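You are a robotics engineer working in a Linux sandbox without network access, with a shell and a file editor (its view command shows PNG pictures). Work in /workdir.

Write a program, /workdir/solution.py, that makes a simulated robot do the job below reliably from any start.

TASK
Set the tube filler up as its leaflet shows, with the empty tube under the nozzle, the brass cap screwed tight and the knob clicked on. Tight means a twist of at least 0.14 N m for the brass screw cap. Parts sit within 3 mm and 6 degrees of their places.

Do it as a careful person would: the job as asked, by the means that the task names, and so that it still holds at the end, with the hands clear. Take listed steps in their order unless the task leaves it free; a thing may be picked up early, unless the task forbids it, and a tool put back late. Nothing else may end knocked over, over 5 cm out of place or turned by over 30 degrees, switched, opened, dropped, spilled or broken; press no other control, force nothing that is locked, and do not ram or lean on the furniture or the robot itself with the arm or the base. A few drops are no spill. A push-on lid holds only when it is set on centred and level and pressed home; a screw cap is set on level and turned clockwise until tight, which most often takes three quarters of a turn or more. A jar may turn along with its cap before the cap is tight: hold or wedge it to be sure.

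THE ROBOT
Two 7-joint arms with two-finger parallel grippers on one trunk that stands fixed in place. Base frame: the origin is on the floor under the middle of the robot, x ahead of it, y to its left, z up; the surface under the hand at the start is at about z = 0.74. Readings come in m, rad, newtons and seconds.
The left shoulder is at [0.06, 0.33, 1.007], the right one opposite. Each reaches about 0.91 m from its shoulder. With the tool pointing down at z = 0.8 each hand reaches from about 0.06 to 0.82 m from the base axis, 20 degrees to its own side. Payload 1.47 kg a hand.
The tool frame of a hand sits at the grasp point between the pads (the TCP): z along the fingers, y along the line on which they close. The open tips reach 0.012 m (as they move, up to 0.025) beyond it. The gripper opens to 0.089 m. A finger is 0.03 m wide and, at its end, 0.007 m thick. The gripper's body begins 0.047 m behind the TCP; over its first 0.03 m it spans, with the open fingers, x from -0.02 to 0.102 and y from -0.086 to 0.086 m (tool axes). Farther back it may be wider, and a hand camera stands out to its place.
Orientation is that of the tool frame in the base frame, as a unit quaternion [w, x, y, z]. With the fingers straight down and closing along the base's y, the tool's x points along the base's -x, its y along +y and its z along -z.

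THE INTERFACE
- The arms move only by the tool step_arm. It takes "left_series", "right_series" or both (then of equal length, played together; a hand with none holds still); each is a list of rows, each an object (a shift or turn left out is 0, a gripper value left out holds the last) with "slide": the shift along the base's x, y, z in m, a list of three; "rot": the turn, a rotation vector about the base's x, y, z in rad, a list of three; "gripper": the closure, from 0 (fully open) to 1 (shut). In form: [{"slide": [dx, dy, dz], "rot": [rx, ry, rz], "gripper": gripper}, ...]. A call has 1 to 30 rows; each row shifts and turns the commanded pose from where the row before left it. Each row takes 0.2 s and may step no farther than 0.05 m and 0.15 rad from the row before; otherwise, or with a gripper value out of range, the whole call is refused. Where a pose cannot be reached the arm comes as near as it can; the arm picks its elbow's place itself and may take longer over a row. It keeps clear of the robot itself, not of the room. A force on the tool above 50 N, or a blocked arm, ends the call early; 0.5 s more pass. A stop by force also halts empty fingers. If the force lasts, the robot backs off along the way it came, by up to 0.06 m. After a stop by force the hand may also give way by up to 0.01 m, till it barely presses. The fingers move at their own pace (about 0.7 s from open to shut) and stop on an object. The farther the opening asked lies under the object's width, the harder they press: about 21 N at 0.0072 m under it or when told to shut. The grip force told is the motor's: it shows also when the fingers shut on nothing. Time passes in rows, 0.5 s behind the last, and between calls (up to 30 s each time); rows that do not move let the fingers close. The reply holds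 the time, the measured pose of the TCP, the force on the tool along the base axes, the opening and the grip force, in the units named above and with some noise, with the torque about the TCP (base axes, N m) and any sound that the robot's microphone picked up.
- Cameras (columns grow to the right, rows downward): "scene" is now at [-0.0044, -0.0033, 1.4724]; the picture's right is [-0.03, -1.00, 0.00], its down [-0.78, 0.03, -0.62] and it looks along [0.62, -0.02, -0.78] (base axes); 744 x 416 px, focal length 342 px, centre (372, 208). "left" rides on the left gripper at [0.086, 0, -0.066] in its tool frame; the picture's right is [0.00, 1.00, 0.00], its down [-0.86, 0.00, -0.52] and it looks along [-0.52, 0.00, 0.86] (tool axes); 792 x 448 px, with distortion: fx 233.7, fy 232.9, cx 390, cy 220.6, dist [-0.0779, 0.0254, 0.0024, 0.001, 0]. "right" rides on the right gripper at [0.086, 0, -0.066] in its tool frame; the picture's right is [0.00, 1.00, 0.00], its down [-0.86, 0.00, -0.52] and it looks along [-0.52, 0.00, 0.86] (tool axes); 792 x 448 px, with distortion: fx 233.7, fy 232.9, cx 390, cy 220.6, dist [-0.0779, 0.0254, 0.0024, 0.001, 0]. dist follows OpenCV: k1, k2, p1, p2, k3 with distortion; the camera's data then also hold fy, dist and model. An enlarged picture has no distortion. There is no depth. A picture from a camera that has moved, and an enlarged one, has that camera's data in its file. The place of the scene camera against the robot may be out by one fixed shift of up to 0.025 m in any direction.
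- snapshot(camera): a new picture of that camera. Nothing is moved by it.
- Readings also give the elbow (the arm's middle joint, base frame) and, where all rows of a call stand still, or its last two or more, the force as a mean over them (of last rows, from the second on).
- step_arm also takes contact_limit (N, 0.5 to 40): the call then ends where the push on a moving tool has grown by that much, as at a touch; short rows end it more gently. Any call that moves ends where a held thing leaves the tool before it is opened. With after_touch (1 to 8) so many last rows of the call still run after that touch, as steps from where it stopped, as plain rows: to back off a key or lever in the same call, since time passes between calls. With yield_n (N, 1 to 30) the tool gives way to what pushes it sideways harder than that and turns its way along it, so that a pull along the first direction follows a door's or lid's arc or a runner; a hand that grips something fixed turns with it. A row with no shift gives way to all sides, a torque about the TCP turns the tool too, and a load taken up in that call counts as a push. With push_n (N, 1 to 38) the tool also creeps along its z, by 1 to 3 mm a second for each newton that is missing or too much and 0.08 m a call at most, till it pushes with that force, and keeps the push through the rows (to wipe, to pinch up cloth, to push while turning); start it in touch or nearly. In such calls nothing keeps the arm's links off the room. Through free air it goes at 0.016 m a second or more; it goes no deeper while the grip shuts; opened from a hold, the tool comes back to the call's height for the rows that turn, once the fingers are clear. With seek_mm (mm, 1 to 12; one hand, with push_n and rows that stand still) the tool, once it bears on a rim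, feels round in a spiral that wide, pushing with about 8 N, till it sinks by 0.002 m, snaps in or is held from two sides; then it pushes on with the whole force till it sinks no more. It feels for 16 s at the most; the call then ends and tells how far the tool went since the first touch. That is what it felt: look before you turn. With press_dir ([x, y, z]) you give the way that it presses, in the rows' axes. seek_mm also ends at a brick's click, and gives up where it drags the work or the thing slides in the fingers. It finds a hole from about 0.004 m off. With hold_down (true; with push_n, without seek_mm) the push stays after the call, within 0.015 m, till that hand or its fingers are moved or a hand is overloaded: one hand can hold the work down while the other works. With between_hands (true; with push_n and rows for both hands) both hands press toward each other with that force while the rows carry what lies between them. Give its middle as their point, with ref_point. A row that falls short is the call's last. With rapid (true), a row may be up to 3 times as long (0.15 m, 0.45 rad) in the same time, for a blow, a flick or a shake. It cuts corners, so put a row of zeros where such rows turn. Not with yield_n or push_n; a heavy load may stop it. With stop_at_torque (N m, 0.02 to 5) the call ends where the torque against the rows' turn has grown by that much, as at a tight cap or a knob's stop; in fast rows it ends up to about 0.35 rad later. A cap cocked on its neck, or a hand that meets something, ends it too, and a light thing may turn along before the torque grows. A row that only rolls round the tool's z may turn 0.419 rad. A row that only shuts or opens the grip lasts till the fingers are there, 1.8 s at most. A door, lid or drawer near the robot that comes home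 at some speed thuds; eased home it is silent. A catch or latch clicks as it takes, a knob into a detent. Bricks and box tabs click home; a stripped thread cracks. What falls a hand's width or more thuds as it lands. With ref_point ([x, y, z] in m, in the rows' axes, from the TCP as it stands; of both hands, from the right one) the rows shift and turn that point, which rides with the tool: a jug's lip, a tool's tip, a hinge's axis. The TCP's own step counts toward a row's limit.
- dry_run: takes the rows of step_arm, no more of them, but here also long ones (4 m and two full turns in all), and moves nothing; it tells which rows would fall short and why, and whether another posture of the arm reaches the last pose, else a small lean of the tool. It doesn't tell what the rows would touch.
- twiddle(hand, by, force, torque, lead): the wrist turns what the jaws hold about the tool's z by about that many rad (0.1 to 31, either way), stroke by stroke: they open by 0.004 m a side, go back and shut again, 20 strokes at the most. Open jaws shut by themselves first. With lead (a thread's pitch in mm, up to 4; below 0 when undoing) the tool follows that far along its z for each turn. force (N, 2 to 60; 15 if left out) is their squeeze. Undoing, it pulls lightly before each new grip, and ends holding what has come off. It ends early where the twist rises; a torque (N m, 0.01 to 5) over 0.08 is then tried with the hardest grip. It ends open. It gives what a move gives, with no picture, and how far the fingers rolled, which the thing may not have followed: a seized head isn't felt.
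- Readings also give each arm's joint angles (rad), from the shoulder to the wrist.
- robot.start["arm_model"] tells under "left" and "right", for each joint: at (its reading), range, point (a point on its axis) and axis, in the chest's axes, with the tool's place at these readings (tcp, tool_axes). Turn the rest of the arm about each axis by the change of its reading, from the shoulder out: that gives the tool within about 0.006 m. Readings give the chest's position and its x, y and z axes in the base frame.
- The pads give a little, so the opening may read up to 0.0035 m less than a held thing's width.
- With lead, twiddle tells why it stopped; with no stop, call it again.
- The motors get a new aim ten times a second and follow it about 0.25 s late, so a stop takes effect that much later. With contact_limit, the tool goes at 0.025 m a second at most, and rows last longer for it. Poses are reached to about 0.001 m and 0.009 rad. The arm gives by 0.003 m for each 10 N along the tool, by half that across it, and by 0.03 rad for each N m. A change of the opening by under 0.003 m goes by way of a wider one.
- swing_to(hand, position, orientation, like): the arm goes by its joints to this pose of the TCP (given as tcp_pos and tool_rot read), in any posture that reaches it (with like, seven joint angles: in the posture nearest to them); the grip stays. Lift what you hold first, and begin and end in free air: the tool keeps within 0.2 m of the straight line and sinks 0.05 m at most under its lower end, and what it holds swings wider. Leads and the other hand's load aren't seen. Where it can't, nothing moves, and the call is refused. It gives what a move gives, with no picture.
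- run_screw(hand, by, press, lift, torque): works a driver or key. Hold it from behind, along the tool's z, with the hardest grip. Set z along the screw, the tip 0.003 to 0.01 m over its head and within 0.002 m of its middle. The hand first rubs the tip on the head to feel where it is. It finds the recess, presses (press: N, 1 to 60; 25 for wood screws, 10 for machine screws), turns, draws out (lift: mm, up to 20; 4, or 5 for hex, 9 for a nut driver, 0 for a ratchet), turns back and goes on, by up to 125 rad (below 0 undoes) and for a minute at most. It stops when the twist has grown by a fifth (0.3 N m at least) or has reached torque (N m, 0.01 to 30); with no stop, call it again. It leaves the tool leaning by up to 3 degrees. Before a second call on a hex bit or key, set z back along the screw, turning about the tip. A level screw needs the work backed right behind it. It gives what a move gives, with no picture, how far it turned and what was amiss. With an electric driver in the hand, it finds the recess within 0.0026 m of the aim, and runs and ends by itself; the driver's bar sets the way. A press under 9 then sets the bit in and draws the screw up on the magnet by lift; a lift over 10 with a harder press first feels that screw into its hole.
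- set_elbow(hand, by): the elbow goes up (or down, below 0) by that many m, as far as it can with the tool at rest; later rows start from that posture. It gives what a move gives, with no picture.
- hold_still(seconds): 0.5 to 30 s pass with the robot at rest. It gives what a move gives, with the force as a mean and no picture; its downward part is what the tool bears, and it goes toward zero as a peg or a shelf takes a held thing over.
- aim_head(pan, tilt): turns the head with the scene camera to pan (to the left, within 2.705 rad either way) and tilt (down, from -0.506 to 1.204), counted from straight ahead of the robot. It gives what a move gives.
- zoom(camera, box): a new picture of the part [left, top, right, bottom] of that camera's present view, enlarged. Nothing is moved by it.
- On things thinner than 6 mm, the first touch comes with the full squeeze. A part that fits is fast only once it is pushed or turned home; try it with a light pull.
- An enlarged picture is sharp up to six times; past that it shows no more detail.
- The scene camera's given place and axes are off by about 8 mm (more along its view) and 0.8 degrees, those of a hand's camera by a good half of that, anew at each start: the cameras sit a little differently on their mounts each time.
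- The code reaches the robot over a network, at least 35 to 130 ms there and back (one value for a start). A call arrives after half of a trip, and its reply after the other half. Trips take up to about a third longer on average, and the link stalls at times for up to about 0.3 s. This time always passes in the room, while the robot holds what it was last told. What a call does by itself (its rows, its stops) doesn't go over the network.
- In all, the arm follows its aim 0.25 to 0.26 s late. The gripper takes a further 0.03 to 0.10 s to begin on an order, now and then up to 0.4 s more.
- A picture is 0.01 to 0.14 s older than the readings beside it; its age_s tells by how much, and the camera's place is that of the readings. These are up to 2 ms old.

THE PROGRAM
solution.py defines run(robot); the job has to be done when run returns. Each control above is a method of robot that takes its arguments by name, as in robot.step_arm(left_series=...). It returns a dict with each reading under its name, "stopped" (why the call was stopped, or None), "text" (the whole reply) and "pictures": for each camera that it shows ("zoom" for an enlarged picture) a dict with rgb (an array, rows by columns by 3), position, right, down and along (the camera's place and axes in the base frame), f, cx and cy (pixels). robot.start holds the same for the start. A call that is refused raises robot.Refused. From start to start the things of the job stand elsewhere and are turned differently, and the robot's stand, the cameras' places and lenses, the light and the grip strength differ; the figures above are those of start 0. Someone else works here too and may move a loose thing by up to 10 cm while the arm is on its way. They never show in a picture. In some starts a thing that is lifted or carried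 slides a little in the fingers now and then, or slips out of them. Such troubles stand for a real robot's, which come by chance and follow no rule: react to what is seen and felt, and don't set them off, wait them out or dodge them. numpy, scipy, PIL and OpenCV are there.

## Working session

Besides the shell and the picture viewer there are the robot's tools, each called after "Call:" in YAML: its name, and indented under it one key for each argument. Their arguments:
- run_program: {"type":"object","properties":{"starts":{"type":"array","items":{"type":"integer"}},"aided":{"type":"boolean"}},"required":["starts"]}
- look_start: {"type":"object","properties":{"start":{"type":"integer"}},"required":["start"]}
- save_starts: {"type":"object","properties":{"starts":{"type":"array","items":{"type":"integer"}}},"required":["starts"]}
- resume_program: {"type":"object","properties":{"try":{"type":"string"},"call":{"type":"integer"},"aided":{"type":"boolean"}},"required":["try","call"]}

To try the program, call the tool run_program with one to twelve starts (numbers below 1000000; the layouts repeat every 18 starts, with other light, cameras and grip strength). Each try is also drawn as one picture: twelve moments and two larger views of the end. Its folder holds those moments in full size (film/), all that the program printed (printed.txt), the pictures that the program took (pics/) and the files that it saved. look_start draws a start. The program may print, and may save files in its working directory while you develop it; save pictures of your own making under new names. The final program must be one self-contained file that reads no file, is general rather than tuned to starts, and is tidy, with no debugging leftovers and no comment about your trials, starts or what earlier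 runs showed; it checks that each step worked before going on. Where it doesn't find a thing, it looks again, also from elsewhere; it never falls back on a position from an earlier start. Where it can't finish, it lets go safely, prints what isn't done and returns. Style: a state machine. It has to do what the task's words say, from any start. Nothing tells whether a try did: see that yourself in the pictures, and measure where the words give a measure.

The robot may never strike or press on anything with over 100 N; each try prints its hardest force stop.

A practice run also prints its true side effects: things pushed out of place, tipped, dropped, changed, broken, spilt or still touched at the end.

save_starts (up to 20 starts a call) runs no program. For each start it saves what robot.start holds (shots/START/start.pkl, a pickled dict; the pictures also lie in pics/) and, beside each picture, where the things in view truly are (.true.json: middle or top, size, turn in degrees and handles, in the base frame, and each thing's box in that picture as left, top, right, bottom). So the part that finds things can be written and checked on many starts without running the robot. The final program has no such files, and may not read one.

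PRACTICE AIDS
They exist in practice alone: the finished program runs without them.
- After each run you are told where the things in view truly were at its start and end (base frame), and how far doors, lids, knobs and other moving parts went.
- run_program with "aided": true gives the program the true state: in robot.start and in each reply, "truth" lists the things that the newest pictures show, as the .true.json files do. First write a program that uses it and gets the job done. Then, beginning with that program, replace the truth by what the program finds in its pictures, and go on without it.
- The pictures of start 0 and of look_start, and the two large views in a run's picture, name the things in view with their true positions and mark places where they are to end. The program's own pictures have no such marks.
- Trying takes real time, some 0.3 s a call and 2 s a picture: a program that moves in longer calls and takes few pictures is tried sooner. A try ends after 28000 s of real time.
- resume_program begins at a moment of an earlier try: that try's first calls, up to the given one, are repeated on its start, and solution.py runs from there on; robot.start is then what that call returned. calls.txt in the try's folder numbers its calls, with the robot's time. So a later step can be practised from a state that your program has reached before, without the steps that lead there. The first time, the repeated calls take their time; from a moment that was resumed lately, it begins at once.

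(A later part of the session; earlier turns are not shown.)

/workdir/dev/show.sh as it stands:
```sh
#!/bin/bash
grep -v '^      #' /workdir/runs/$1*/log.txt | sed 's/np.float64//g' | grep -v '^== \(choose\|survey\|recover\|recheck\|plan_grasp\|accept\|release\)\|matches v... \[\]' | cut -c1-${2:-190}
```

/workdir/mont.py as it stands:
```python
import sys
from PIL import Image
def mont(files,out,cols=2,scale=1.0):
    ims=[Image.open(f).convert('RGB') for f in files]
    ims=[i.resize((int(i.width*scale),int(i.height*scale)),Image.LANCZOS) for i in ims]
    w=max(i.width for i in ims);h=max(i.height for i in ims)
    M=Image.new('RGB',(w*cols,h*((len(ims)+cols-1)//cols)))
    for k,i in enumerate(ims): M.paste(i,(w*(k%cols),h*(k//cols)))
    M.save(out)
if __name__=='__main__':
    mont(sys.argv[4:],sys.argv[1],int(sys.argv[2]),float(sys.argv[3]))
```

```bash
cd /workdir; sed -n 1,430p src/e_job.py
```

```text
# ---------------------------------------------------------------- the job

SEEN = 0.38
CLEARLY_SEEN = 0.52
BULKY = 2500
GOOD_PUSH = 8
MAX_SETBACKS = 18


def parked(hand):
    return np.array([0.28, 0.52 * SIDE[hand], 1.02]), spin(SIDE[hand] * np.pi / 2) @ DOWN


def overlap(a, pose_a, b, pose_b):
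    """Whether a good share of thing a would be inside thing b."""
    return b.holds(placed(a.core, pose_a), pose_b, 3 * MM).mean() > 0.3


def clashes(thing, pose, others):
    return any(overlap(thing, pose, *other) or overlap(*other, thing, pose)
               for other in others if other[0] not in (thing, BATTENS))


class Job:
    """The state machine. Each state is a method that returns the next state, or None at the end."""

    def __init__(self, robot):
        self.body = Body(robot)
        self.room = Room(self.body)
        self.calibrated = {}
        self.bench_box = None
        self.earlier_view = None
        self.earlier_places = {}
        self.last_view = None
        self.fitted = []
        self.upset = set()
        self.cap_turned = 0.0
        self.cap_tight = False
        self.knob_clicked = False
        self.part = None
        self.in_the_way = None
        self.leads = None
        self.pushes = []
        self.grasp = None
        self.goal = None
        self.failed_grasps = []
        self.failed_state = None
        self.setbacks = Counter()
        self.rechecks = Counter()

    def run(self):
        state = self.find_base
        while state:
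            try:
                state = state()
            except Trouble as trouble:
                print(f"{state.__name__}: {trouble}")
                self.failed_state = state
                state = self.recover if self.may_retry() else self.give_up

    def may_retry(self):
        """Counts a setback with the present part; tells whether to go on."""
        self.setbacks[self.part] += 1
        return self.setbacks[self.part] < MAX_SETBACKS

    # ---- states: getting ready

    def find_base(self):
        for hand in SIDE:
            self.body.swing(hand, parked(hand))
        for pan, tilt in ((0, 0.92), (0.35, 0.92), (-0.35, 0.92), (0, 0.7), (0, 1.1)):
            self.body.aim_head(pan, tilt)
            corners = list(product((0.25, 0.88), (-0.42, 0.48), (TABLE_Z, TABLE_Z + 0.06)))
            self.bench_box = self.body.framing("scene", corners, 0)
            view = self.overview()
            found = search(view, BASE, BASE.stances(TABLE_Z, [0]), WORK_AREA, keep=2)
            if found and found[0][0] > 0.35:
                self.room.where[BASE] = found[0][1]
                self.locate(view, [RACK, *PARTS])
                return self.calibrate
        raise Trouble("the filler's base is not to be seen")

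    def calibrate(self):
        """Finds how the cameras sit on their mounts, from pictures of the base."""
        body, room = self.body, self.room
        for hand in SIDE:
            if hand not in self.calibrated:
                self.calibrated[hand] = self.calibrate_hand(hand)
        left, right = self.calibrated.values()
        if length(left[0] - right[0]) > 1.5 * MM:
            self.calibrated = {}
            raise Trouble("the hand cameras disagree on the base's place")
        base = room.where[BASE] = (left[0] + right[0]) / 2, right[1]
        view = self.overview()
        found = search(view, BASE, [(UP * TABLE_Z, base[1])], around(base[0], 0.07), keep=1)
        if not found or found[0][0] < 0.3:
            raise Trouble("the head camera does not show the base")
        body.mounts["scene"][:3] += (base[0] - found[0][1][0]) @ view.R
        view.remount(body.mounts["scene"])
        self.locate(view, [RACK, *PARTS])
        if YOKE in room.where:
            room.where[BATTENS] = shifted(room.where[YOKE], -UP * YOKE_STAND)
        room.fixtures = clutter(view, room.where, BULKY)
        self.earlier_view, self.earlier_places = view, dict(room.where)
        return self.choose

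    # ---- states: finding and taking a part

    def choose(self):
        """Takes up the leaflet's next step."""
        if CAP in self.fitted and not self.cap_tight:
            return self.tighten
        part = self.in_the_way or next((p for p in PARTS if p not in self.fitted), None)
        if part is not self.part:
            self.part, self.failed_grasps = part, []
        return self.survey if part else self.finish

    def survey(self):
        """Looks whether the loose things still stand where they stood."""
        room, view = self.room, self.overview()
        self.locate(view, [thing for thing in (RACK, *PARTS) if thing not in (TUBE, *self.fitted, *self.upset)
                           and not self.still_there(view, thing)])
        room.map_clutter(view)
        if self.part not in room.where:
            return self.look_for
        if self.part in self.upset:
            return self.study
        self.earlier_view, self.earlier_places = view, dict(room.where)
        return self.examine

    def examine(self):
        """Looks from above the planned grasp whether the part stands as expected."""
        body, room, part = self.body, self.room, self.part
        believed = room.where[part]
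        grasp = self.best_grasp()
        if not grasp:
            return self.study
        body.grip(grasp.hand, grasp.opening)
        self.go(grasp.hand, backed_off(grasp.tool))
        pose = self.confirm(body.look(grasp.hand, placed(part.skin[::7], believed), 0.025), believed)
        if pose:
            room.where[part] = pose
            self.grasp = room.approach(grasp.hand, part, invert(grasp.held), room.cloud(part))
            return self.take if self.grasp else self.plan_grasp
        self.locate(self.overview(), [RACK if part is TUBE else part])
        if length(room.where.setdefault(part, believed)[0] - believed[0]) > 0.015:
            return self.examine if self.may_retry() else self.give_up
        return self.study

    def look_for(self):
        """Takes up the next place where the missing part may lie."""
        self.room.where.pop(self.part, None)
        self.leads = self.leads or self.likely_places()
        pose = next(self.leads, None)
        if pose is None:
            self.leads = None
            self.setbacks[self.part] += MAX_SETBACKS // 3
            raise Trouble(f"the {self.part.name} is nowhere to be seen")
        self.room.where[self.part] = pose
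        return self.study

    def study(self):
        """Looks at the part from two sides, to tell how it lies."""
        body, room, part = self.body, self.room, self.part
        self.upset.add(part)
        believed, views = room.where[part], []
        points = placed(part.skin[::15], believed)
        for hand, tool in room.outlooks(points, 0.17, part):
            self.go(hand, tool)
            if body.gap(hand) < FULL_GAP - 5 * MM:
                body.grip(hand, FULL_GAP)
            views.append(body.look(hand, points, 0.035))
        pose = self.recognise(views, believed) if views else None
        if pose is None:
            return self.look_for
        room.where[part] = pose
        if length(part.middle(pose) - part.middle(believed)) > 0.05 and self.may_retry():
            return self.study
        self.leads = None
        room.map_clutter(self.last_view)
        if self.in_place(pose) and (part is not KNOB or self.knob_clicked):
            return self.accept
        return self.recheck

    def recheck(self):
        """A mishap may have upset the part fitted before: if that does not show in its place, goes back to it."""
        for last in self.fitted[-1:]:
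            if self.rechecks[last] < 2 and not self.still_there(self.last_view, last, 0.6):
                self.rechecks[last] += 1
                self.fitted.remove(last)
                return self.choose
        return self.plan_grasp

    def plan_grasp(self):
        room, part = self.room, self.part
        self.grasp = self.best_grasp()
        if not self.grasp and not self.failed_grasps:
            room.map_clutter(self.last_view, BULKY)
            room.doubt_clutter(part, 0.035)
            self.grasp = self.best_grasp()
        return self.take if self.grasp else self.make_room

    def make_room(self):
        """Where the fingers cannot get round the part: picks a push for it, or a loose neighbour to set aside."""
        room, part = self.room, self.part
        if self.may_retry() and part is not self.in_the_way:
            room.map_clutter(self.last_view)
            push = room.plan_push(part, self.pushes)
            if not push or push.merit < GOOD_PUSH:
                loose = room.neighbours(part, [p for p in PARTS if p not in self.fitted and p not in self.upset])
                self.in_the_way = next((p for p in loose if room.plan(p, [], to_fit=False)), None)
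                if self.in_the_way:
                    return self.choose
            if push:
                self.pushes.append(push)
                return self.push_free
        self.setbacks[part] += 2
        self.failed_grasps = []
        raise Trouble(f"there is no way to get at the {part.name}")

    def push_free(self):
        """Drags or pushes the part into the open with the finger tips."""
        body, room, part, push = self.body, self.room, self.part, self.pushes[-1]
        hand, start = push.hand, shifted(push.first, UP * 4 * MM * push.on_top)
        body.grip(hand, push.gap)
        self.go(hand, backed_off(start))
        if body.feel(hand, between(start, backed_off(start), 0.4), 4) or body.feel(hand, start, 4):
            raise Trouble(f"something is in the way next to the {part.name}")
        if push.on_top:
            body.drag(hand, push.shift, push.first[0][2] - 6 * MM)
        else:
            body.feel(hand, push.last, 8)
        share = max(1 - length((push.last[0] - body.pose(hand)[0])[:2]) / length(push.shift), 0)
        room.where[part] = shifted(room.where[part], push.shift * share)
        ease = 0 if push.on_top else -unit(push.shift) * 3 * MM
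        body.feel(hand, backed_off(shifted(body.pose(hand), ease)), 8)
        self.let_go(hand)
        self.failed_grasps = []
        return self.study

    def take(self):
        """Grasps the part and lifts it clear of what it stands on or in."""
        body, room, part, grasp = self.body, self.room, self.part, self.grasp
        self.failed_grasps.append(grasp.tool[1])
        self.reach_round(part, grasp)
        self.upset.add(part)
        body.grip(grasp.hand, part.width - SQUEEZE)
        body.rest()
        if not body.grips(grasp.hand, part):
            raise Trouble(f"the fingers did not close on the {part.name}")
        self.failed_grasps.pop()
        self.knob_clicked = False
        tool, pose = body.pose(grasp.hand), room.where.pop(part)
        held = compose(invert(tool), pose)
        grasp.taken = grasp.held = shifted(held, pinched(part, held) * (0, -1, 0))
        grasp.tool = tool
        body.carried[grasp.hand] = part
        on_filler = length((pose[0] - room.where[BASE][0])[:2]) < 0.015
        rise = max(TABLE_Z + part.entry + 0.01 - pose[0][2], 0.01) if on_filler else 0.04
        grasp.lifted = room.raised(grasp.hand, tool, body.joints(grasp.hand), tool[0][2] + rise)[0]
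        if not on_filler and room.passage(grasp.hand, line(tool, grasp.lifted), room.cloud(), None) < -MM:
            grasp.lifted = backed_off(tool)
        if body.feel(grasp.hand, grasp.lifted, 15):
            self.failed_grasps.append(tool[1])
            raise Trouble(f"the {part.name} does not come free")
        return self.put_aside if part is self.in_the_way else self.carry

    # ---- states: fitting a part

    def carry(self):
        """Brings the part over its place, and looks how it sits in the fingers."""
        room, part, grasp = self.room, self.part, self.grasp
        for _ in range(3):
            fitting = room.fitting(grasp.hand, part, grasp.held)
            if not fitting:
                return self.put_aside
            over = shifted(fitting[1], UP * (part.entry - part.seat + HOVER))
            self.go(grasp.hand, compose(over, invert(grasp.held)))
            before = grasp.held
            self.goal = shifted(fitting[1], self.sight())
            if length(grasp.held[1] - before[1]) < 0.08:
                return self.insert
        raise Trouble(f"the {part.name} keeps turning in the fingers")

    def insert(self):
        """Lowers the part till it rests in its place; where it does not go in, feels round for the opening."""
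        body, part, hand = self.body, self.part, self.grasp.hand
        body.heard = ""
        for radius in (1.6 * MM, 3 * MM):
            aim = self.goal
            beside = [shifted(aim, spin(k * np.pi / 3) @ (radius, 0, 0)) for k in range(6)]
            if self.probe(aim) or self.seek(radius) or any(self.probe(goal) for goal in beside):
                return self.press_on if part is KNOB else self.release
            body.feel(hand, self.tool_at(part.entry - part.seat + HOVER), 15)
            self.goal = shifted((self.room.seat(part)[0], aim[1]), self.sight())
            self.expect_level()
        self.failed_grasps.append(self.grasp.tool[1])
        raise Trouble(f"the {part.name} does not go into its place")

    def press_on(self):
        """Makes sure of the knob: by its click, or else by the piston coming along on a light pull."""
        body, hand = self.body, self.grasp.hand
        for force in (8, 16, 25):
            if not body.clicked():
                body.press(hand, force, 8)
            if body.clicked():
                self.knob_clicked = True
            else:
                body.feel(hand, self.tool_at(0.008), 10)
                fast = body.weight(hand) > 0.7
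                self.knob_clicked = self.lower() and fast
            if self.knob_clicked:
                return self.release
        raise Trouble("the knob does not click on")

    def release(self):
        """Lets go, and looks whether the part stays in its place."""
        body, room, part, hand = self.body, self.room, self.part, self.grasp.hand
        room.where[part] = self.goal
        self.let_go(hand)
        view = body.look(hand, placed(part.skin[::7], self.goal), 0.02)
        others = room.blockers(part)
        pose = settle([view], part, self.goal, [2 * MM] * 3 + [0.02, 0.02, 0.02 * (not part.round)], 2 * MM, others)
        seen = score(view, part, pose, others) > 0.3 and right_way_round(view, part, pose, others) > -0.7
        return self.accept if seen and self.in_place(pose) else self.study

    def accept(self):
        self.room.where[self.part] = self.room.seat(self.part)
        self.fitted.append(self.part)
        self.park_both()
        return self.choose

    def put_aside(self):
        """Rests the part on a free spot, as upright as this grasp allows, or else where it was; to take it anew."""
        body, room, part, grasp = self.body, self.room, self.part, self.grasp
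        staging = room.staging(grasp.hand, part, grasp.held, part.rests, TABLE_Z + 2.5 * MM)
        if staging:
            room.used_spots.append(part.middle(staging[1]) * (1, 1, 0))
            self.go(grasp.hand, compose(shifted(staging[1], UP * 0.03), invert(grasp.held)))
            self.sight()
            tool = compose(staging[1], invert(grasp.held))
        else:
            self.go(grasp.hand, grasp.lifted)
            tool = grasp.tool
        body.feel(grasp.hand, shifted(tool, -UP * 0.01), 3)
        room.where[part] = compose(body.pose(grasp.hand), grasp.held)
        self.let_go(grasp.hand)
        if part is self.in_the_way:
            self.in_the_way = None
        return self.choose if self.may_retry() else self.give_up

    def tighten(self):
        """Screws the cap tight while the other hand keeps the barrel from turning along."""
        body, room = self.body, self.room
        self.fitted.remove(CAP)
        pair = room.cap_grasps()
        if not pair:
            raise Trouble("the hands cannot both get at the barrel and the cap")
        hold, screw = pair
        self.reach_round(BARREL, hold, look=False)
        body.grip(hold.hand, BARREL.width - SQUEEZE)
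        body.rest()
        if not body.grips(hold.hand, BARREL):
            raise Trouble("the fingers did not close on the barrel")
        self.reach_round(CAP, screw, look=False)
        stops = 0
        for _ in range(7):
            reply = body.call("twiddle", hand=screw.hand, by=5.0, force=20, torque=CAP_TORQUE, lead=THREAD_PITCH_MM)
            self.cap_turned += reply["fingers rolled"]
            stops = stops + 1 if "torque asked" in (reply["stopped"] or "") else 0
            if stops == 2:
                break
        view = body.look(screw.hand, placed(CAP.skin[::7], room.where[CAP]), 0.012)
        halfway = shifted(room.where[BASE], UP * (CAP_TIGHT + CAP.seat) / 2)
        seen = settle([view], CAP, halfway, [MM, MM, 3 * MM, 0, 0, 0], 3 * MM, room.blockers(CAP))
        sunk = room.seat(CAP)[0][2] - seen[0][2]
        room.where[CAP] = shifted(room.seat(CAP), -UP * sunk)
        fed = self.cap_turned / (2 * np.pi) * THREAD_PITCH_MM * MM
        self.cap_tight = stops == 2 and (sunk + fed) / 2 > 0.6 * (CAP.seat - CAP_TIGHT)
        if stops == 2 and not self.cap_tight:
            body.call("twiddle", hand=screw.hand, by=-self.cap_turned - 0.5, force=30, lead=-THREAD_PITCH_MM)
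        for hand in (screw.hand, hold.hand):
            self.let_go(hand)
            self.park(hand)
        if not self.cap_tight:
            self.cap_turned = 0.0
            raise Trouble("the cap did not come tight on its seat")
        self.fitted.append(CAP)
        return self.choose

    # ---- states: ending

    def recover(self):
        """Gets the hands empty and clear, to go on from there."""
        if self.failed_state in (self.study, self.look_for):
            self.room.where.pop(self.part, None)
        if self.body.carried and self.failed_state not in (self.take, self.put_aside, self.recover):
            return self.put_aside
        if BASE not in self.room.where:
            return self.find_base
        self.in_the_way = None
        for hand in self.steepest_first():
            self.clear(hand)
        return self.choose if self.part else self.calibrate

    def give_up(self):
        for hand in self.steepest_first():
            try:
                self.clear(hand)
            except Trouble as trouble:
                print(f"clearing the {hand} hand: {trouble}")
        undone = [f"fitting the {part.name}" for part in PARTS if part not in self.fitted]
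        print("Not done:", ", ".join(undone + ["tightening the cap"] * (not self.cap_tight)))

    def finish(self):
        print("Done: all parts are fitted, the cap is tight and the knob is clicked on.")

    # ---- seeing things

    def overview(self):
        """A picture of the bench from the head camera, with the arms out of the way."""
        self.park_both()
        self.last_view = self.body.zoom("scene", self.bench_box)
        return self.last_view

    def calibrate_hand(self, hand):
        """Sets the hand camera's mount from three views of the base; returns the base's pose."""
        body, room = self.body, self.room
```

```bash
cd /workdir; sed -n 431,850p src/e_job.py
```

```text
        body.mounts[hand] = np.zeros(6)
        views, sightings = [], []
        for yaw, lean in ((0.3, 0), (1.9, 0.3), (3.1, 0), (1.1, 0.15), (2.5, 0.15), (-0.6, 0)):
            base = room.where[BASE]
            tool = room.vantage(hand, base[0] + UP * 0.04, 0.225, SIDE[hand] * yaw, lean) if len(views) < 3 else None
            if tool is None:
                continue
            self.go(hand, tool)
            view = body.look(hand, placed(BASE.skin[::20], base), 0.02 if views or self.calibrated else 0.04)
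            stances = [(UP * (TABLE_Z + dz), base[1] @ spin(angle))
                       for angle in (-0.04, 0, 0.04) for dz in np.linspace(-0.024, 0.024, 9)]
            poses = [settle([view], BASE, pose, [3 * MM] * 3 + [0.01] * 3, 4 * MM)
                     for _, pose in search(view, BASE, stances, around(base[0], 0.05), keep=2)]
            pose = max(poses, key=lambda p: score(view, BASE, p), default=None)
            if pose and score(view, BASE, pose) > CLEARLY_SEEN:
                views.append(view)
                sightings.append(pose[0])
                room.where[BASE] = pose[0] * (1, 1, 0) + UP * TABLE_Z, spin(yaw_of(pose[1]))
        if len(views) < 3:
            raise Trouble(f"the {hand} camera shows too little of the base")
        rows = np.vstack([np.c_[-view.R, np.eye(3)[:, :2]] for view in views])
        rough = np.linalg.lstsq(rows, np.ravel(sightings - UP * TABLE_Z), rcond=None)[0]

        def scene(x):
            for view in views:
                view.remount(x[:6])
            return [(view, BASE, (np.r_[x[6:8], TABLE_Z], spin(x[8])), ()) for view in views]

        x = fit(scene, np.r_[rough[:3], 0, 0, 0, rough[3:], yaw_of(room.where[BASE][1])],
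                [3 * MM] * 3 + [0.01] * 3 + [3 * MM, 3 * MM, 0.02], [8, 6, 5, 4, 3, 3, 2, 2, 1.5, 1.5])
        if min(score(*item) for item in scene(x)) < CLEARLY_SEEN:
            raise Trouble(f"the {hand} camera's views of the base do not agree")
        body.mounts[hand] = x[:6]
        return scene(x)[0][2]

    def may_be_at(self, view, thing, pose):
        """Whether the thing stood about there earlier, or the head camera sees a change or nothing of the place."""
        earlier = self.earlier_places.get(thing)
        if earlier is None or length(thing.middle(pose) - thing.middle(earlier)) < 0.03:
            return True
        points = placed(thing.core, pose)
        changed = view.sample(view.changed_since(self.earlier_view), view.project(points)[None])[0] > 0
        return np.mean(changed | view.blocked(points, self.room.blockers(thing))) > 0.4

    def locate(self, view, things):
        """Finds these things standing upright, so that no two claim the same spot."""
        room, options = self.room, {}
        for thing in things:
            room.where.pop(thing, None)
        for thing in things:
            if thing is not TUBE:
                stances = thing.stances(TABLE_Z + YOKE_STAND * (thing is YOKE), [0])
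                others = [(t, pose) for t, pose in room.where.items() if t is not TUBE]
                options[thing] = [f for f in search(view, thing, stances, WORK_AREA, blockers=room.blockers())
                                  if f[0] > SEEN and not clashes(thing, f[1], others)
                                  and self.may_be_at(view, thing, f[1])]
        best = 0, {}
        clearest_first = sorted(options, key=lambda thing: -sum(f[0] for f in options[thing][:1]))
        for order in (list(options), list(options)[::-1], clearest_first):
            total, chosen = 0, {}
            for thing in order:
                for fit_score, pose in options[thing]:
                    if not clashes(thing, pose, chosen.items()):
                        total, chosen[thing] = total + fit_score, pose
                        break
            best = max(best, (total, chosen), key=lambda b: b[0])
        room.where.update(best[1])
        if RACK in best[1] and TUBE not in self.upset:
            room.where[TUBE] = compose(room.where[RACK], RACK_HOLES[0])

    def still_there(self, view, thing, hidden_share=0.4):
        """Whether the picture shows the thing where it stood, or too much of it is hidden to tell."""
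        if thing not in self.room.where:
            return False
        pose, others = self.room.where[thing], self.room.blockers(thing)
        if view.blocked(placed(thing.skin[::15], pose), others).mean() > hidden_share:
            return True
        return scores(view, thing, pose, lattice(*around((0, 0), 9 * MM), MM), MM, others).max() > 0.33

    def perches(self):
        """Where the part may have dropped into something: its place on the filler, or a hole of the rack."""
        holes = RACK_HOLES if self.part is TUBE and RACK in self.room.where else []
        return [self.room.seat(self.part)] + [compose(self.room.where[RACK], hole) for hole in holes]

    def matches(self, view, areas, least):
        """Poses of the part that fit this picture, however it lies, the best first."""
        room, part = self.room, self.part
        others, tilts = room.blockers(), {0, *part.rests}
        places = [(area, TABLE_Z) for area in areas] + [
            (around(pose[0], min(thing.radius + 0.005, 0.07)), pose[0][2] + thing.solids[0].high[2])
            for thing, pose in room.where.items() if not thing.round or thing in self.fitted[-1:]]
        found = [f for area, level in places
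                 for f in search(view, part, part.stances(level, tilts), area, blockers=others)
                 if not clashes(part, f[1], room.where.items()) and part.middle(f[1])[0] > WORK_AREA[0][0]]
        play = lattice(*around((0, 0), 4 * MM), MM)
        found += [(scores(view, part, pose, play, MM, others).max() + 0.1, pose) for pose in self.perches()]
        return [pose for fit_score, pose in sorted(found, key=lambda f: -f[0])
                if fit_score > least and self.may_be_at(self.last_view, part, pose)]

    def changes(self, view):
        """The spots where the picture has changed, but for the part's earlier place; the largest first."""
        vacated = view.covered_by([item for item in self.earlier_places.items() if item[0] is self.part])
        _, _, stats, middles = cv2.connectedComponentsWithStats(view.changed_since(self.earlier_view) * (1 - vacated))
        sizes = stats[:, cv2.CC_STAT_AREA]
        spots = view.on_plane(middles[[i for i in np.argsort(-sizes) if i and sizes[i] > 120]], TABLE_Z + 0.015)
        clear_of_arms = spots[:, 0] > 0.2 + 0.2 * abs(spots[:, 1])
        return list(spots[clear_of_arms] * (1, 1, 0))

    def hints(self):
        """Poses where the part may lie: first by the head camera, then from close by all over the bench."""
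        body, room, part = self.body, self.room, self.part
        view = self.overview()
        spots = self.changes(view)[:3]
        earlier = self.earlier_places.get(part)
        areas = [around(spot, 0.05) for spot in spots] + [around(earlier[0], 0.06) if earlier else WORK_AREA]
        poses = self.matches(view, areas, 0.25)
        yield from poses[:2] + [shifted(part.resting(np.eye(3), TABLE_Z), spot) for spot in spots] + poses[2:4]
        behind = room.where[BASE][0] * (1, 1, 0) + (0.1, 0, 0)
        for spot in [behind, *sorted(lattice((0.32, 0.72), (-0.5, 0.5), 0.2), key=lambda s: length(s - behind))]:
            points = lattice(*around(spot, 0.1), 0.05) + UP * TABLE_Z
            for hand, tool in room.outlooks(points, 0.26)[:1]:
                self.go(hand, tool)
                yield from self.matches(body.look(hand, points, 0.05), [around(spot, 0.14)], SEEN)[:1]

    def likely_places(self):
        """The hints, without those at a spot that has been tried."""
        tried = []
        for pose in self.hints():
            middle = self.part.middle(pose)
            if all(length(middle - earlier) > 0.02 for earlier in tried):
                tried.append(middle)
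                yield pose

    def confirm(self, view, believed):
        """The part's pose from a close view if it stands upright about where it is believed; else None."""
        part, others = self.part, self.room.blockers(self.part)
        stance = shifted(believed, believed[0] * (-1, -1, 0))
        for fit_score, pose in search(view, part, [stance], around(believed[0], 0.02), 1, 2 * MM, others):
            free = settle([view], part, pose, [3 * MM] * 3 + [0.1, 0.1, 0], 3 * MM, others)
            free_score = score(view, part, free, others)
            if tilt_of(free) > 0.08 or abs(free[0][2] - pose[0][2]) > 5 * MM:
                return pose if fit_score > max(CLEARLY_SEEN, free_score - 0.05) else None
            if max(fit_score, free_score) > 0.45:
                return pose
        return None

    def recognise(self, views, believed):
        """The part's pose, however it lies, from close views of the place where it is believed; or None."""
        room, part = self.room, self.part
        others, middle, level = room.blockers(part), part.middle(believed), part.lowest(believed)

        def rated(pose):
            each = [score(view, part, pose, others) for view in views]
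            possible = self.in_opening(pose) or part.lowest(pose) > TABLE_Z - 3 * MM and not clashes(
                part, pose, [other for other in room.where.items() if other[0] is not RACK or tilt_of(pose) > 0.25])
            unsteady = min(abs(tilt - tilt_of(pose)) for tilt in (0, *part.rests)) > 0.1
            return possible * (np.mean(each) + min(each)) / 2 - 0.08 * unsteady, pose

        def refined(pose):
            return self.squared(views, settle(views, part, pose, [3 * MM] * 3 + [0.15] * 3, 3 * MM, others), others)

        found = [rated(refined(pose)) for pose in (believed, *self.perches())
                 if length(part.middle(pose) - middle) < 0.07]
        if length((middle - room.where[BASE][0])[:2]) < 0.05 and max(f[0] for f in found) < 0.65:
            found += [rated(refined(pose)) for pose in self.cocked(views, others)]
        levels = [level] + [z for z in (TABLE_Z, TABLE_Z + YOKE_STAND) if abs(z - level) > 4 * MM]
        slants = np.radians((12, 28, 50, 70, 110, 130, 155) if part.round else (20, 45, 90))
        steady = {0, *part.rests}
        for tilts, reach, enough in ((steady, 0.04, 0.65), (steady, 0.09, 0.57), (slants, 0.04, 0.55)):
            for (i, view), z in product(enumerate(views), levels):
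                if max(f[0] for f in found) > enough:
                    break
                for _, pose in search(view, part, part.stances(z, tilts), around(middle, reach), 3, 2 * MM, others):
                    depths = unit(part.middle(pose) - view.eye) * np.arange(-0.03, 0.031, 0.002)[:, None]
                    deeper = depths[scores(views[i - 1], part, pose, depths, 3 * MM, others).argmax()]
                    found.append(rated(refined(shifted(pose, deeper * (len(views) > 1)))))
        for _ in range(3):
            top, pose = max(found, key=lambda f: f[0])
            if 0.2 < top < 0.55:
                found += [rated(refined(turned(pose, spin(k * np.pi / 3)[:, 0] * 0.15, part.middle(pose))))
                          for k in range(6)]
            if max(f[0] for f in found) < top + 0.03:
                break
        top, pose = max(found, key=lambda f: f[0])
        as_left = self.in_place(believed) and self.in_place(pose)
        if top < (0.27 if as_left else 0.35 if len(views) > 1 else CLEARLY_SEEN):
            return None
        poses = [pose for rating, pose in found if rating > 0.85 * top]
        pose = max(poses, key=lambda p: sum(evidence(view, part, p, others) for view in views))
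        if part in (SOCKET, BARREL, CAP):
            as_believed = 0.25 * pose[1][:, 2] @ believed[1][:, 2]
            upended = sum(right_way_round(view, part, pose, others) for view in views) + as_believed < 0
        else:
            upended = part is YOKE and tilt_of(pose) > np.pi / 2
        return part.upended(pose) if upended else pose

    def cocked(self, views, others):
        """The poses that fit the views best, of those in which the part hangs askew in its opening."""
        part, found = self.part, []
        play = np.vstack([lattice(*around((0, 0), 6 * MM), 2 * MM) + UP * z
                          for z in np.arange(0, part.entry - part.seat + 6 * MM, 2 * MM)])
        for tilt in (0.1, 0.2, 0.3, 0.4):
            for heading in np.arange(0, 2 * np.pi, 0.1 / tilt):
                seat = self.room.seat(part)
                pose = turned(seat, spin(heading)[:, 0] * tilt, seat[0])
                both = sum(scores(view, part, pose, play, 3 * MM, others) for view in views)
                found.append((both.max(), shifted(pose, play[both.argmax()])))
        return [pose for _, pose in sorted(found, key=lambda f: -f[0])[:3]]

    def squared(self, views, pose, others):
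        """The pose set exactly on the resting tilt and the level that it is close to, if there are such."""
        part, axis = self.part, pose[1][:, 2]
        tilt = min((0, *part.rests), key=lambda t: abs(t - tilt_of(pose)))
        if abs(tilt - tilt_of(pose)) > 0.045:
            return pose
        if part.round:
            yaw = np.arctan2(axis[1], axis[0]) if np.sin(tilt) > 0.1 else 0
        else:
            yaw = yaw_of(pose[1])
        R = spin(yaw) @ turn([0, tilt, 0])
        pose = part.middle(pose) - R[:, 2] * part.height / 2, R
        levels = TABLE_Z + np.array([0, YOKE_STAND, RACK_HOLES[0][0][2] * (part is TUBE)])
        drop = min(levels - part.lowest(pose), key=abs)
        level = abs(drop) < 1.5 * MM
        turns = not part.round or np.sin(tilt) > 0.1
        return settle(views, part, shifted(pose, UP * drop * level),
                      [2 * MM, 2 * MM, 2 * MM * (not level), 0, 0, 0.05 * turns], 1.5 * MM, others)

    def in_opening(self, pose):
        """Whether the part is about in its place or cocked above it."""
        off = pose[0] - self.room.seat(self.part)[0]
        return length(off[:2]) < 0.012 and off[2] > -6 * MM and tilt_of(pose) < 0.5

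    def in_place(self, pose):
        seat = self.room.seat(self.part)
        off = pose[0] - seat[0]
        askew = 0 if self.part.round else abs(np.sin(yaw_of(pose[1]) - yaw_of(seat[1])))
        return length(off[:2]) < 2.6 * MM and -6 * MM < off[2] < 2.6 * MM and max(tilt_of(pose), askew) < 0.07

    def held_pose(self, view, tool, may_turn):
        """The held part's pose in this view; it counts as having slid or turned only if that fits clearly better."""
        part, grasp, others = self.part, self.grasp, self.room.blockers()

        def rated(pose, depth, turning, handicap):
            spread = [2 * MM, 0.7 * MM, depth, 0.005, turning, 0.005]
            pose = settle([view], part, pose, spread, 1.5 * MM, others, tool[1])
            return score(view, part, pose, others) - handicap, pose

        known = compose(tool, grasp.held)
        found = [rated(known, 0, 0.02 * may_turn, 0)]
        drops = -UP * np.arange(-6, 20)[:, None] * MM
        for pose in (known, compose(tool, grasp.taken)):
            slid = shifted(pose, drops[scores(view, part, pose, drops, 1.5 * MM, others).argmax()])
            found.append(rated(slid, 2 * MM, 0.02 * may_turn, 0.04))
        if max(f[0] for f in found) < (CLEARLY_SEEN if may_turn else 0.3):
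            slides = lattice(*around((0, 0), 0.015), 1.5 * MM)[:, [0, 2, 1]] @ tool[1].T
            pinch = placed(pinched(part, grasp.held), tool)
            for angle in np.arange(-1.2, 1.21, 0.12):
                pose = turned(known, tool[1][:, 1] * angle, pinch)
                slid = shifted(pose, slides[scores(view, part, pose, slides, 1.5 * MM, others).argmax()])
                found.append(rated(slid, 3 * MM, 0.04, 0.1 + 0.1 * abs(angle)))
        rating, pose = max(found, key=lambda f: f[0])
        return pose if rating > 0.3 else known

    def sight(self, may_turn=True):
        """Measures how the part sits in the fingers; returns where the filler shows, off its known place."""
        body, room, part, grasp = self.body, self.room, self.part, self.grasp
        body.rest()
        tool = body.pose(grasp.hand)
        pose, seat = compose(tool, grasp.held), room.seat(part)
        at_filler = length((pose[0] - seat[0])[:2]) < 0.02
        points = [placed(part.skin[::7], pose)] + [seat[0] + lattice(*around((0, 0), 0.025), 0.05)] * at_filler
        view = body.look(grasp.hand, np.vstack(points), 0.012)
        pose = self.held_pose(view, tool, may_turn)
        grasp.held = compose(invert(tool), pose)
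        if not at_filler:
            return np.zeros(3)

        def scene(shift):
            return [(view, thing, shifted(room.where[thing], shift), [(part.solids, pose)] + room.blockers(thing))
                    for thing in (BASE, *self.fitted)]

        return fit(scene, np.zeros(3), [0.7 * MM] * 3, [6, 4, 3, 2, 1.5]) * (1, 1, 0)

    # ---- moving things

    def best_grasp(self):
        return self.room.plan(self.part, self.failed_grasps, to_fit=self.part is not self.in_the_way)

    def go(self, hand, tool):
        """Takes the hand to a pose, with the other one out of the way unless it holds the barrel."""
        body = self.body
        for other in SIDE:
            if other != hand and not body.squeezes(other):
                self.park(other)
        load = (body.carried[hand], self.grasp.held) if hand in body.carried else None
        if body.miss(hand, tool) < 0.015:
            body.move(hand, tool)
        else:
            body.travel(hand, *self.room.way(hand, tool, load))

    def park(self, hand):
        body = self.body
        if body.miss(hand, parked(hand)) > 0.02:
            body.travel(hand, *self.room.way(hand, parked(hand)))
            if np.abs(body.joints(hand) - body.arms[hand].solve(parked(hand))).max() > 0.25:
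                body.swing(hand, parked(hand))

    def park_both(self):
        for hand in SIDE:
            self.park(hand)

    def reach_round(self, part, grasp, look=True):
        """Brings the open fingers round the part, and centres them on it as seen from there."""
        body, room, hand = self.body, self.room, grasp.hand
        if abs(body.gap(hand) - grasp.opening) > 2 * MM:
            body.grip(hand, grasp.opening)
        self.go(hand, backed_off(grasp.tool))
        if body.feel(hand, between(grasp.tool, backed_off(grasp.tool), 0.4), 4) or body.feel(hand, grasp.tool, 4):
            raise Trouble(f"something is in the way at the {part.name}")
        if look:
            before, others = room.where[part], room.blockers(part)
            view = body.look(hand, placed(part.skin[::7], before), 0.01)
            turns = not part.round or np.sin(tilt_of(before)) > 0.1
            pose = settle([view], part, before, [2 * MM, 2 * MM, MM, 0, 0, 0.03 * turns], 2 * MM, others)
            if score(view, part, pose, others) < 0.25:
                if view.blocked(placed(part.skin[::15], before), others).mean() < 0.5:
                    raise Trouble(f"the {part.name} is not between the fingers")
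                pose = before
            elif right_way_round(view, part, pose, others) < -0.7:
                room.where[part] = part.upended(pose)
                self.upset.add(part)
                raise Trouble(f"the {part.name} is the other way round")
            room.where[part] = pose
            grasp.tool = compose(pose, invert(grasp.held))
        if body.miss(hand, grasp.tool) > 0.6 * MM:
            body.feel(hand, grasp.tool, 4)

    def tool_at(self, height):
        """The tool's pose that holds the part so high above its place."""
        return compose(shifted(self.goal, UP * height), invert(self.grasp.held))

    def height(self):
        """How high the held part is above its place."""
        return compose(self.body.pose(self.grasp.hand), self.grasp.held)[0][2] - self.goal[0][2]

    def expect_level(self):
        if tilt_of(compose(self.body.pose(self.grasp.hand), self.grasp.held)) > 0.15:
            raise Trouble(f"the {self.part.name} has turned in the fingers")

    def probe(self, goal):
        """Tries the part at this goal, from just above the opening."""
        self.goal = goal
        self.body.feel(self.grasp.hand, self.tool_at(self.part.entry - self.part.seat + 0.004), 8)
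        return self.lower()

    def seek(self, radius):
        """Lets the part slide round on what it rests on, and lowers it again."""
        self.body.press(self.grasp.hand, 8, 10, seek_mm=radius / MM)
        return self.lower()

    def lower(self):
        """Lowers the part for as long as it goes on sinking; tells whether it then rests in its place."""
        limit, touched = 5, False
        for _ in range(10):
            before = self.height()
            aim = before - 0.025 if before > 0.03 else -0.008
            touched = self.body.feel(self.grasp.hand, self.tool_at(aim), limit)
            if self.height() < (1.5 * MM if touched else -6 * MM) or touched and self.height() > before - 0.7 * MM:
                break
            limit = 7 if touched else limit
        if not -5 * MM < self.height() < self.part.ledge / 2:
            self.sight(may_turn=False)
            self.expect_level()
        return touched and -5 * MM < self.height() < self.part.ledge / 2

    def let_go(self, hand):
        """Opens the fingers and draws them back."""
        body = self.body
        if body.squeezes(hand) or hand in body.carried:
            body.grip(hand, min(body.gap(hand) + 0.012, FULL_GAP))
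        body.expect_free(hand, body.glide(hand, backed_off(body.pose(hand)), 0.01))

    def steepest_first(self):
        return sorted(SIDE, key=lambda hand: self.body.pose(hand)[1][2, 2])

    def clear(self, hand):
        """Lowers what the hand holds straight down till it touches, lets go and parks the hand."""
        body = self.body
        if hand in body.carried:
            tool = body.pose(hand)
            body.feel(hand, shifted(tool, UP * (TABLE_Z - tool[0][2])), 4)
            self.room.where[self.part] = compose(body.pose(hand), self.grasp.held)
        if body.miss(hand, parked(hand)) > 0.02:
            self.let_go(hand)
            self.unwind(hand)
            self.park(hand)

    def unwind(self, hand):
        """Turns joints that are at the ends of their ranges back, as far as there is room."""
        body, arm = self.body, self.body.arms[hand]
        q = body.joints(hand)
        back = (q < arm.range[:, 0] + 0.25).astype(float) - (q > arm.range[:, 1] - 0.25)
        for angle in (1.2, 0.6, 0.3) if back.any() else ():
            path = through([arm.chain(q + back * by)[0] for by in np.linspace(0, angle, 7)])
            if self.room.passage(hand, path, self.room.cloud(), None) > 0.012:
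                body.follow(hand, path, contact_limit=4)
                return


def run(robot):
    Job(robot).run()
```

```bash
cd /workdir; dev/show.sh 040_start67 220 | tail -90; awk 'length>120{print FILENAME": "FNR": "length}' src/*.py
```

```text
   recognise ['v054', 'v055'] [0.48, 0.61] [473.62 -18.12 750.  ] tilt 90.0 az 95 believed [473.81 -17.43 750.  ] tilt 90.0 az 95
== take empty tube #313 t=807.7 cpu=397
   reached empty tube right kind ('right', (1.57), (0.074), (0.0), -0.008, 0) lean 0.26 yaw -1.48 merit -2.7 [473.85 -18.1  748.68] tilt 90.0 az 95 0.76 held [-82.     0.    24.92]
== carry empty tube #328 t=875.2 cpu=397
== put_aside empty tube #328 t=875.2 cpu=397
!! TROUBLE the empty tube slipped out of the right hand
== look_for empty tube #335 t=890.2 cpu=398
   changes [array([566., 103.,   0.]), array([ 530., -119.,    0.])]
   matches v058 [('[ 566.23 -152.02  750.  ] tilt 90.0 az 127', 0.51), ('[ 559.81 -155.98  750.  ] tilt 90.0 az 121', 0.39), ('[527.87 -98.75 750.  ] tilt 90.0 az -58', 0.31), ('[637.62 -58.18 761.7 ] tilt 90.0 az -171',
== study empty tube #336 t=890.2 cpu=404
   recognise ['v059', 'v060'] [0.58, 0.63] [ 564.95 -151.01  750.  ] tilt 90.0 az 126 believed [ 566.23 -152.02  750.  ] tilt 90.0 az 127
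== take empty tube #346 t=921.0 cpu=436
   reached empty tube right kind ('right', (1.57), (0.062), (0.005), 0.008, 0) lean 0.00 yaw -0.94 merit 3.9 [ 565.38 -151.24  749.26] tilt 90.0 az 126 0.69 held [-54.     0.    19.92]
== carry empty tube #358 t=970.5 cpu=436
== put_aside empty tube #358 t=970.5 cpu=436
   sight v062 0.59 held [-56.4   -0.14  21.31] slid [-1.99  0.19  0.67] pose [ 328.47 -396.97  781.04] tilt 90.4 az 60 stack [0. 0. 0.]
== study empty tube #369 t=990.7 cpu=438
   recognise ['v064', 'v065'] [0.6, 0.54] [ 333.21 -394.69  750.  ] tilt 90.0 az 60 believed [ 329.45 -395.63  747.39] tilt 90.5 az 60
== take empty tube #378 t=1008.4 cpu=461
   reached empty tube left kind ('left', (-0.67), (0.062), (0.005), -0.008, 0) lean 0.90 yaw 1.04 merit -1.9 [ 332.63 -394.71  749.24] tilt 90.0 az 60 0.72 held [30.54  0.   68.48]
== carry empty tube #394 t=1070.6 cpu=462
   sight v067 0.47 held [31.02  0.04 68.56] slid [-0.08  0.21  0.04] pose [534.83  -0.61 811.79] tilt 0.1 az 15 stack [ 0.15  0.37 -0.  ]
== insert empty tube #399 t=1079.0 cpu=464
   sight v068 0.54 held [30.9   0.18 68.56] slid [-0.2   0.35  0.04] pose [534.11   0.92 791.23] tilt 0.0 az 15 stack [-0.    0.03  0.  ]
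   lower False height 32.2 [-0.01  0.3 ]
   lower True height 0.8 [-0.31  2.03]
== study empty tube #413 t=1116.5 cpu=464
   recognise ['v070', 'v071'] None None believed [534.13   0.62 759.  ] tilt 0.0 az 15
== look_for empty tube #427 t=1150.3 cpu=541
   changes [array([566., 103.,   0.])]
   matches v072 [('[637.58 -58.18 761.7 ] tilt 90.0 az -171', 0.29), ('[605.68  56.31 750.  ] tilt 90.0 az 105', 0.28), ('[531.62 195.39 783.6 ] tilt 90.0 az -135', 0.28), ('[625.69 -60.18 761.7 ] tilt 90.0 az -170', 0.2
== study empty tube #432 t=1191.5 cpu=546
   recognise ['v073', 'v074'] None None believed [637.58 -58.18 761.7 ] tilt 90.0 az -171
== look_for empty tube #442 t=1218.7 cpu=605
== study empty tube #442 t=1218.7 cpu=605
   recognise ['v075', 'v076'] None None believed [605.68  56.31 750.  ] tilt 90.0 az 105
== look_for empty tube #456 t=1282.5 cpu=658
== study empty tube #456 t=1282.5 cpu=658
   recognise ['v077', 'v078'] None None believed [565.68 103.45 740.  ] tilt 0.0 az 0
== look_for empty tube #468 t=1333.8 cpu=719
== study empty tube #468 t=1333.8 cpu=719
   recognise ['v079', 'v080'] None None believed [531.62 195.39 783.6 ] tilt 90.0 az -135
== look_for empty tube #478 t=1387.3 cpu=803
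   matches v082 [('[604.26  14.64 740.  ] tilt 0.0 az 0', 0.56), ('[603.13  14.74 751.7 ] tilt 0.0 az 0', 0.42)]
== study empty tube #486 t=1444.5 cpu=827
   recognise ['v083', 'v084'] None None believed [604.26  14.64 740.  ] tilt 0.0 az 0
== look_for empty tube #496 t=1475.1 cpu=891
   matches v086 [('[442.67  17.49 740.  ] tilt 0.0 az 0', 0.6)]
== study empty tube #509 t=1552.5 cpu=919
   recognise ['v087', 'v088'] None None believed [442.67  17.49 740.  ] tilt 0.0 az 0
== look_for empty tube #516 t=1582.5 cpu=979
   matches v089 [('[616.04 -36.06 750.  ] tilt 90.0 az 64', 0.43)]
== study empty tube #524 t=1635.6 cpu=989
   recognise ['v090', 'v091'] None None believed [616.04 -36.06 750.  ] tilt 90.0 az 64
== look_for empty tube #536 t=1678.2 cpu=1046
   matches v092 [('[573.77  46.75 768.36] tilt 90.0 az -114', 0.45)]
== study empty tube #540 t=1715.8 cpu=1057
   recognise ['v093', 'v094'] None None believed [573.77  46.75 768.36] tilt 90.0 az -114
== look_for empty tube #554 t=1761.1 cpu=1152
!! TROUBLE the empty tube is nowhere to be seen
== look_for empty tube #646 t=2107.3 cpu=1233
   changes [array([566., 102.,   0.])]
   matches v109 [('[637.58 -58.21 761.7 ] tilt 90.0 az -171', 0.3), ('[553.95 -73.33 761.7 ] tilt 90.0 az 11', 0.29), ('[606.7   56.22 750.  ] tilt 90.0 az 104', 0.28), ('[602.13  18.54 768.36] tilt 90.0 az 176', 0.28)]
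== study empty tube #647 t=2107.3 cpu=1238
   recognise ['v110', 'v111'] None None believed [637.58 -58.21 761.7 ] tilt 90.0 az -171
== look_for empty tube #657 t=2134.3 cpu=1296
== study empty tube #657 t=2134.3 cpu=1296
   recognise ['v112', 'v113'] None None believed [565.67 102.31 740.  ] tilt 0.0 az 0
== look_for empty tube #670 t=2195.0 cpu=1346
== study empty tube #670 t=2195.0 cpu=1346
   recognise ['v114', 'v115'] None None believed [606.7   56.22 750.  ] tilt 90.0 az 104
== look_for empty tube #680 t=2240.2 cpu=1391
== study empty tube #680 t=2240.2 cpu=1391
   recognise ['v116', 'v117'] None None believed [602.13  18.54 768.36] tilt 90.0 az 176
== look_for empty tube #690 t=2289.7 cpu=1479
   matches v119 [('[604.93  14.58 740.  ] tilt 0.0 az 0', 0.58), ('[604.84  14.63 751.7 ] tilt 0.0 az 0', 0.53), ('[604.84  14.59 822.  ] tilt 180.0 az 180', 0.48), ('[603.4   14.84 833.7 ] tilt 180.0 az 180', 0.38)]
== study empty tube #699 t=2354.8 cpu=1507
   recognise ['v120', 'v121'] None None believed [604.93  14.58 740.  ] tilt 0.0 az 0
== look_for empty tube #710 t=2393.2 cpu=1570
   matches v124 [('[615.01 -36.21 750.  ] tilt 90.0 az 63', 0.39)]
== study empty tube #730 t=2505.7 cpu=1606
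   recognise ['v125', 'v126'] None None believed [615.01 -36.21 750.  ] tilt 90.0 az 63
== look_for empty tube #742 t=2545.1 cpu=1660
   matches v127 [('[519.6  -64.57 768.36] tilt 90.0 az 63', 0.42)]
== study empty tube #747 t=2589.0 cpu=1671
   recognise ['v128', 'v129'] None None believed [519.6  -64.57 768.36] tilt 90.0 az 63
== look_for empty tube #757 t=2626.0 cpu=1755
!! TROUBLE the empty tube is nowhere to be seen
== give_up empty tube #846 t=2952.6 cpu=1840
END 2972.3 1839.944873357 {'brass screw cap': '[ 453.7  -212.27  740.  ] tilt 0.0 az 0'} {'setbacks': 23}
src/d_plan.py: 464: 121
```

```bash
cd /workdir; d=$(ls -d runs/040_start67*); ls $d | grep -E 'v06[6-9]|v07[01]'; python3 mont.py /tmp/m.png 3 0.8 $(ls $d/v06[6-9]*.jpg $d/v07[01]*.jpg); dev/show.sh 040_start67 200 | head -50
```

```text
v066_take_tube.jpg
v066_take_tube.pkl
v067_carry_tube.jpg
v067_carry_tube.pkl
v068_insert_tube.jpg
v068_insert_tube.pkl
v069_release_tube.jpg
v069_release_tube.pkl
v070_study_tube.jpg
v070_study_tube.pkl
v071_study_tube.jpg
v071_study_tube.pkl
== find_base None #0 t=0.0 cpu=0
   locate v000 {'rack': [506.0, 164.0, 740.0, 0.77], 'socket': [720.0, 146.0, 740.0, 0.86], 'tube': [506.0, 196.0, 744.0, 0.3], 'yoke': [603.0, 173.0, 752.0, 0.84], 'nozzle': [364.0, 6.0, 740.0, 0.83]
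== calibrate None #6 t=8.6 cpu=13
   calibrated left [533.86   0.2  740.  ] tilt 0.0 az -0 [-0.64 -1.49 -1.55  0.03 -3.88  1.43]
   calibrated right [534.09   0.3  740.  ] tilt 0.0 az 0 [-2.07  2.71  3.76 -0.2  -1.69 -2.04]
   locate v007 {'rack': [485.0, 172.0, 740.0, 0.77], 'socket': [698.0, 153.0, 740.0, 0.86], 'tube': [485.0, 204.0, 744.0, 0.29], 'yoke': [582.0, 181.0, 752.0, 0.84], 'nozzle': [343.0, 13.0, 740.0, 0.8
== examine tube socket #35 t=97.1 cpu=38
   confirm v009 0.83 [696.96 149.42 740.  ] tilt 0.0 az 0 believed [698.5  153.16 740.  ] tilt 0.0 az 0
== take tube socket #40 t=117.5 cpu=39
   reached tube socket left kind () lean 0.00 yaw 1.57 merit 14.3 [696.98 149.52 740.04] tilt 0.0 az 0 0.76 held [ 0.   0.  42.7]
   DROP tube socket [533.98   0.25 799.22] tilt 0.0 az -45 14
== look_for tube socket #54 t=146.9 cpu=40
   changes [array([559.,  -2.,   0.]), array([674., 141.,   0.])]
   matches v012 [('[552.6  17.3 767.7] tilt 90.0 az -64', 0.59), ('[570.75 -19.13 767.7 ] tilt 90.0 az 116', 0.54), ('[564.55 -20.46 767.7 ] tilt 90.0 az 108', 0.5), ('[533.98   0.25 754.  ] tilt 0.0 
== study tube socket #55 t=146.9 cpu=42
   recognise ['v013', 'v014'] [0.78, 0.68] [545.88  17.81 775.96] tilt 90.0 az -65 believed [552.6  17.3 767.7] tilt 90.0 az -64
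== take tube socket #63 t=167.6 cpu=119
   reached tube socket right kind ('right', (1.57), (0.029), (0.011), 0.008, 0) lean 0.00 yaw 2.00 merit 18.0 [546.03  18.38 775.87] tilt 90.0 az -66 0.48 held [-21.    0.   13.7]
== carry tube socket #74 t=216.1 cpu=119
== put_aside tube socket #74 t=216.1 cpu=119
   sight v016 0.68 held [-20.25  -0.09  12.17] slid [ 1.24 -0.17 -1.43] pose [306.51 193.84 790.11] tilt 91.2 az -45 stack [0. 0. 0.]
== study tube socket #87 t=243.7 cpu=121
   recognise ['v018', 'v019'] [0.85, 0.7] [305.69 195.23 756.  ] tilt 90.0 az -46 believed [305.96 194.52 756.1 ] tilt 90.1 az -45
== take tube socket #96 t=262.6 cpu=125
   reached tube socket right kind ('right', (-0.67), (0.029), (0.006), -0.008, 0) lean 0.90 yaw -0.79 merit -1.9 [305.79 195.06 755.45] tilt 90.0 az -46 0.74 held [10.03  0.   41.42]
== carry tube socket #111 t=299.7 cpu=125
!! TROUBLE the tube socket slipped out of the right hand
== look_for tube socket #119 t=321.0 cpu=126
   changes [array([459.,  -5.,   0.]), array([674., 141.,   0.]), array([410.,  23.,   0.])]
   matches v022 [('[452.96  20.72 756.  ] tilt 90.0 az -74', 0.53), ('[440.67  -4.28 782.  ] tilt 180.0 az 180', 0.41), ('[458.51 -29.21 756.  ] tilt 90.0 az 89', 0.38), ('[476.22   8.07 756.  ] tilt 
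== study tube socket #120 t=321.0 cpu=129
   recognise ['v023', 'v024'] [0.75, 0.85] [467.32 -20.45 756.  ] tilt 90.0 az 89 believed [452.96  20.72 756.  ] tilt 90.0 az -74
== take tube socket #131 t=346.6 cpu=149
   reached tube socket left kind ('left', (-1.57), (0.012), (0.002), -0.008, 0) lean 0.00 yaw 1.56 merit 6.2 [467.26 -20.55 755.99] tilt 90.0 az 89 0.58 held [ 4.   0.  22.7]
== carry tube socket #143 t=385.3 cpu=149
== put_aside tube socket #143 t=385.3 cpu=149
   sight v026 0.61 held [ 3.87  0.13 22.7 ] slid [-0.41  0.13 -0.01] pose [633.78 374.35 788.58] tilt 89.8 az 135 stack [0. 0. 0.]
== study tube socket #154 t=407.4 cpu=151
   recognise ['v028', 'v029'] [0.44, 0.45] [635.03 375.15 756.  ] tilt 90.0 az 136 believed [634.89 374.85 756.21] tilt 90.2 az 135
== take tube socket #163 t=426.5 cpu=163
   reached tube socket left kind ('left', (-0.82), (0.029), (0.006), 0, 0) lean 0.75 yaw 2.36 merit 4.3 [635.49 374.51 755.76] tilt 90.0 az 135 0.39 held [21.22  0.   38.47]
== carry tube socket #174 t=460.8 cpu=163
   sight v031 0.8 held [20.84  0.1  37.68] slid [-0.67  0.12 -0.72] pose [533.6    0.89 777.18] tilt 0.1 az 15 stack [-0.05  0.02  0.  ]
== insert tube socket #178 t=470.3 cpu=164
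   lower True height -0.2 [ 0.66 -0.44]
   placed v032 True 0.81 [ 0.82 -0.1  -0.05] tilt 0.4
== examine empty tube #189 t=490.8 cpu=164
   confirm v034 0.56 [488.83 201.5  744.  ] tilt 0.0 az 1 believed [484.67 204.06 744.  ] tilt 0.0 az 1
== take empty tube #194 t=502.1 cpu=166
   reached empty tube left kind () lean 0.00 yaw -2.09 merit 15.0 [488.49 201.4  744.08] tilt 0.0 az 1 0.68 held [ 0.    0.   73.92]
```

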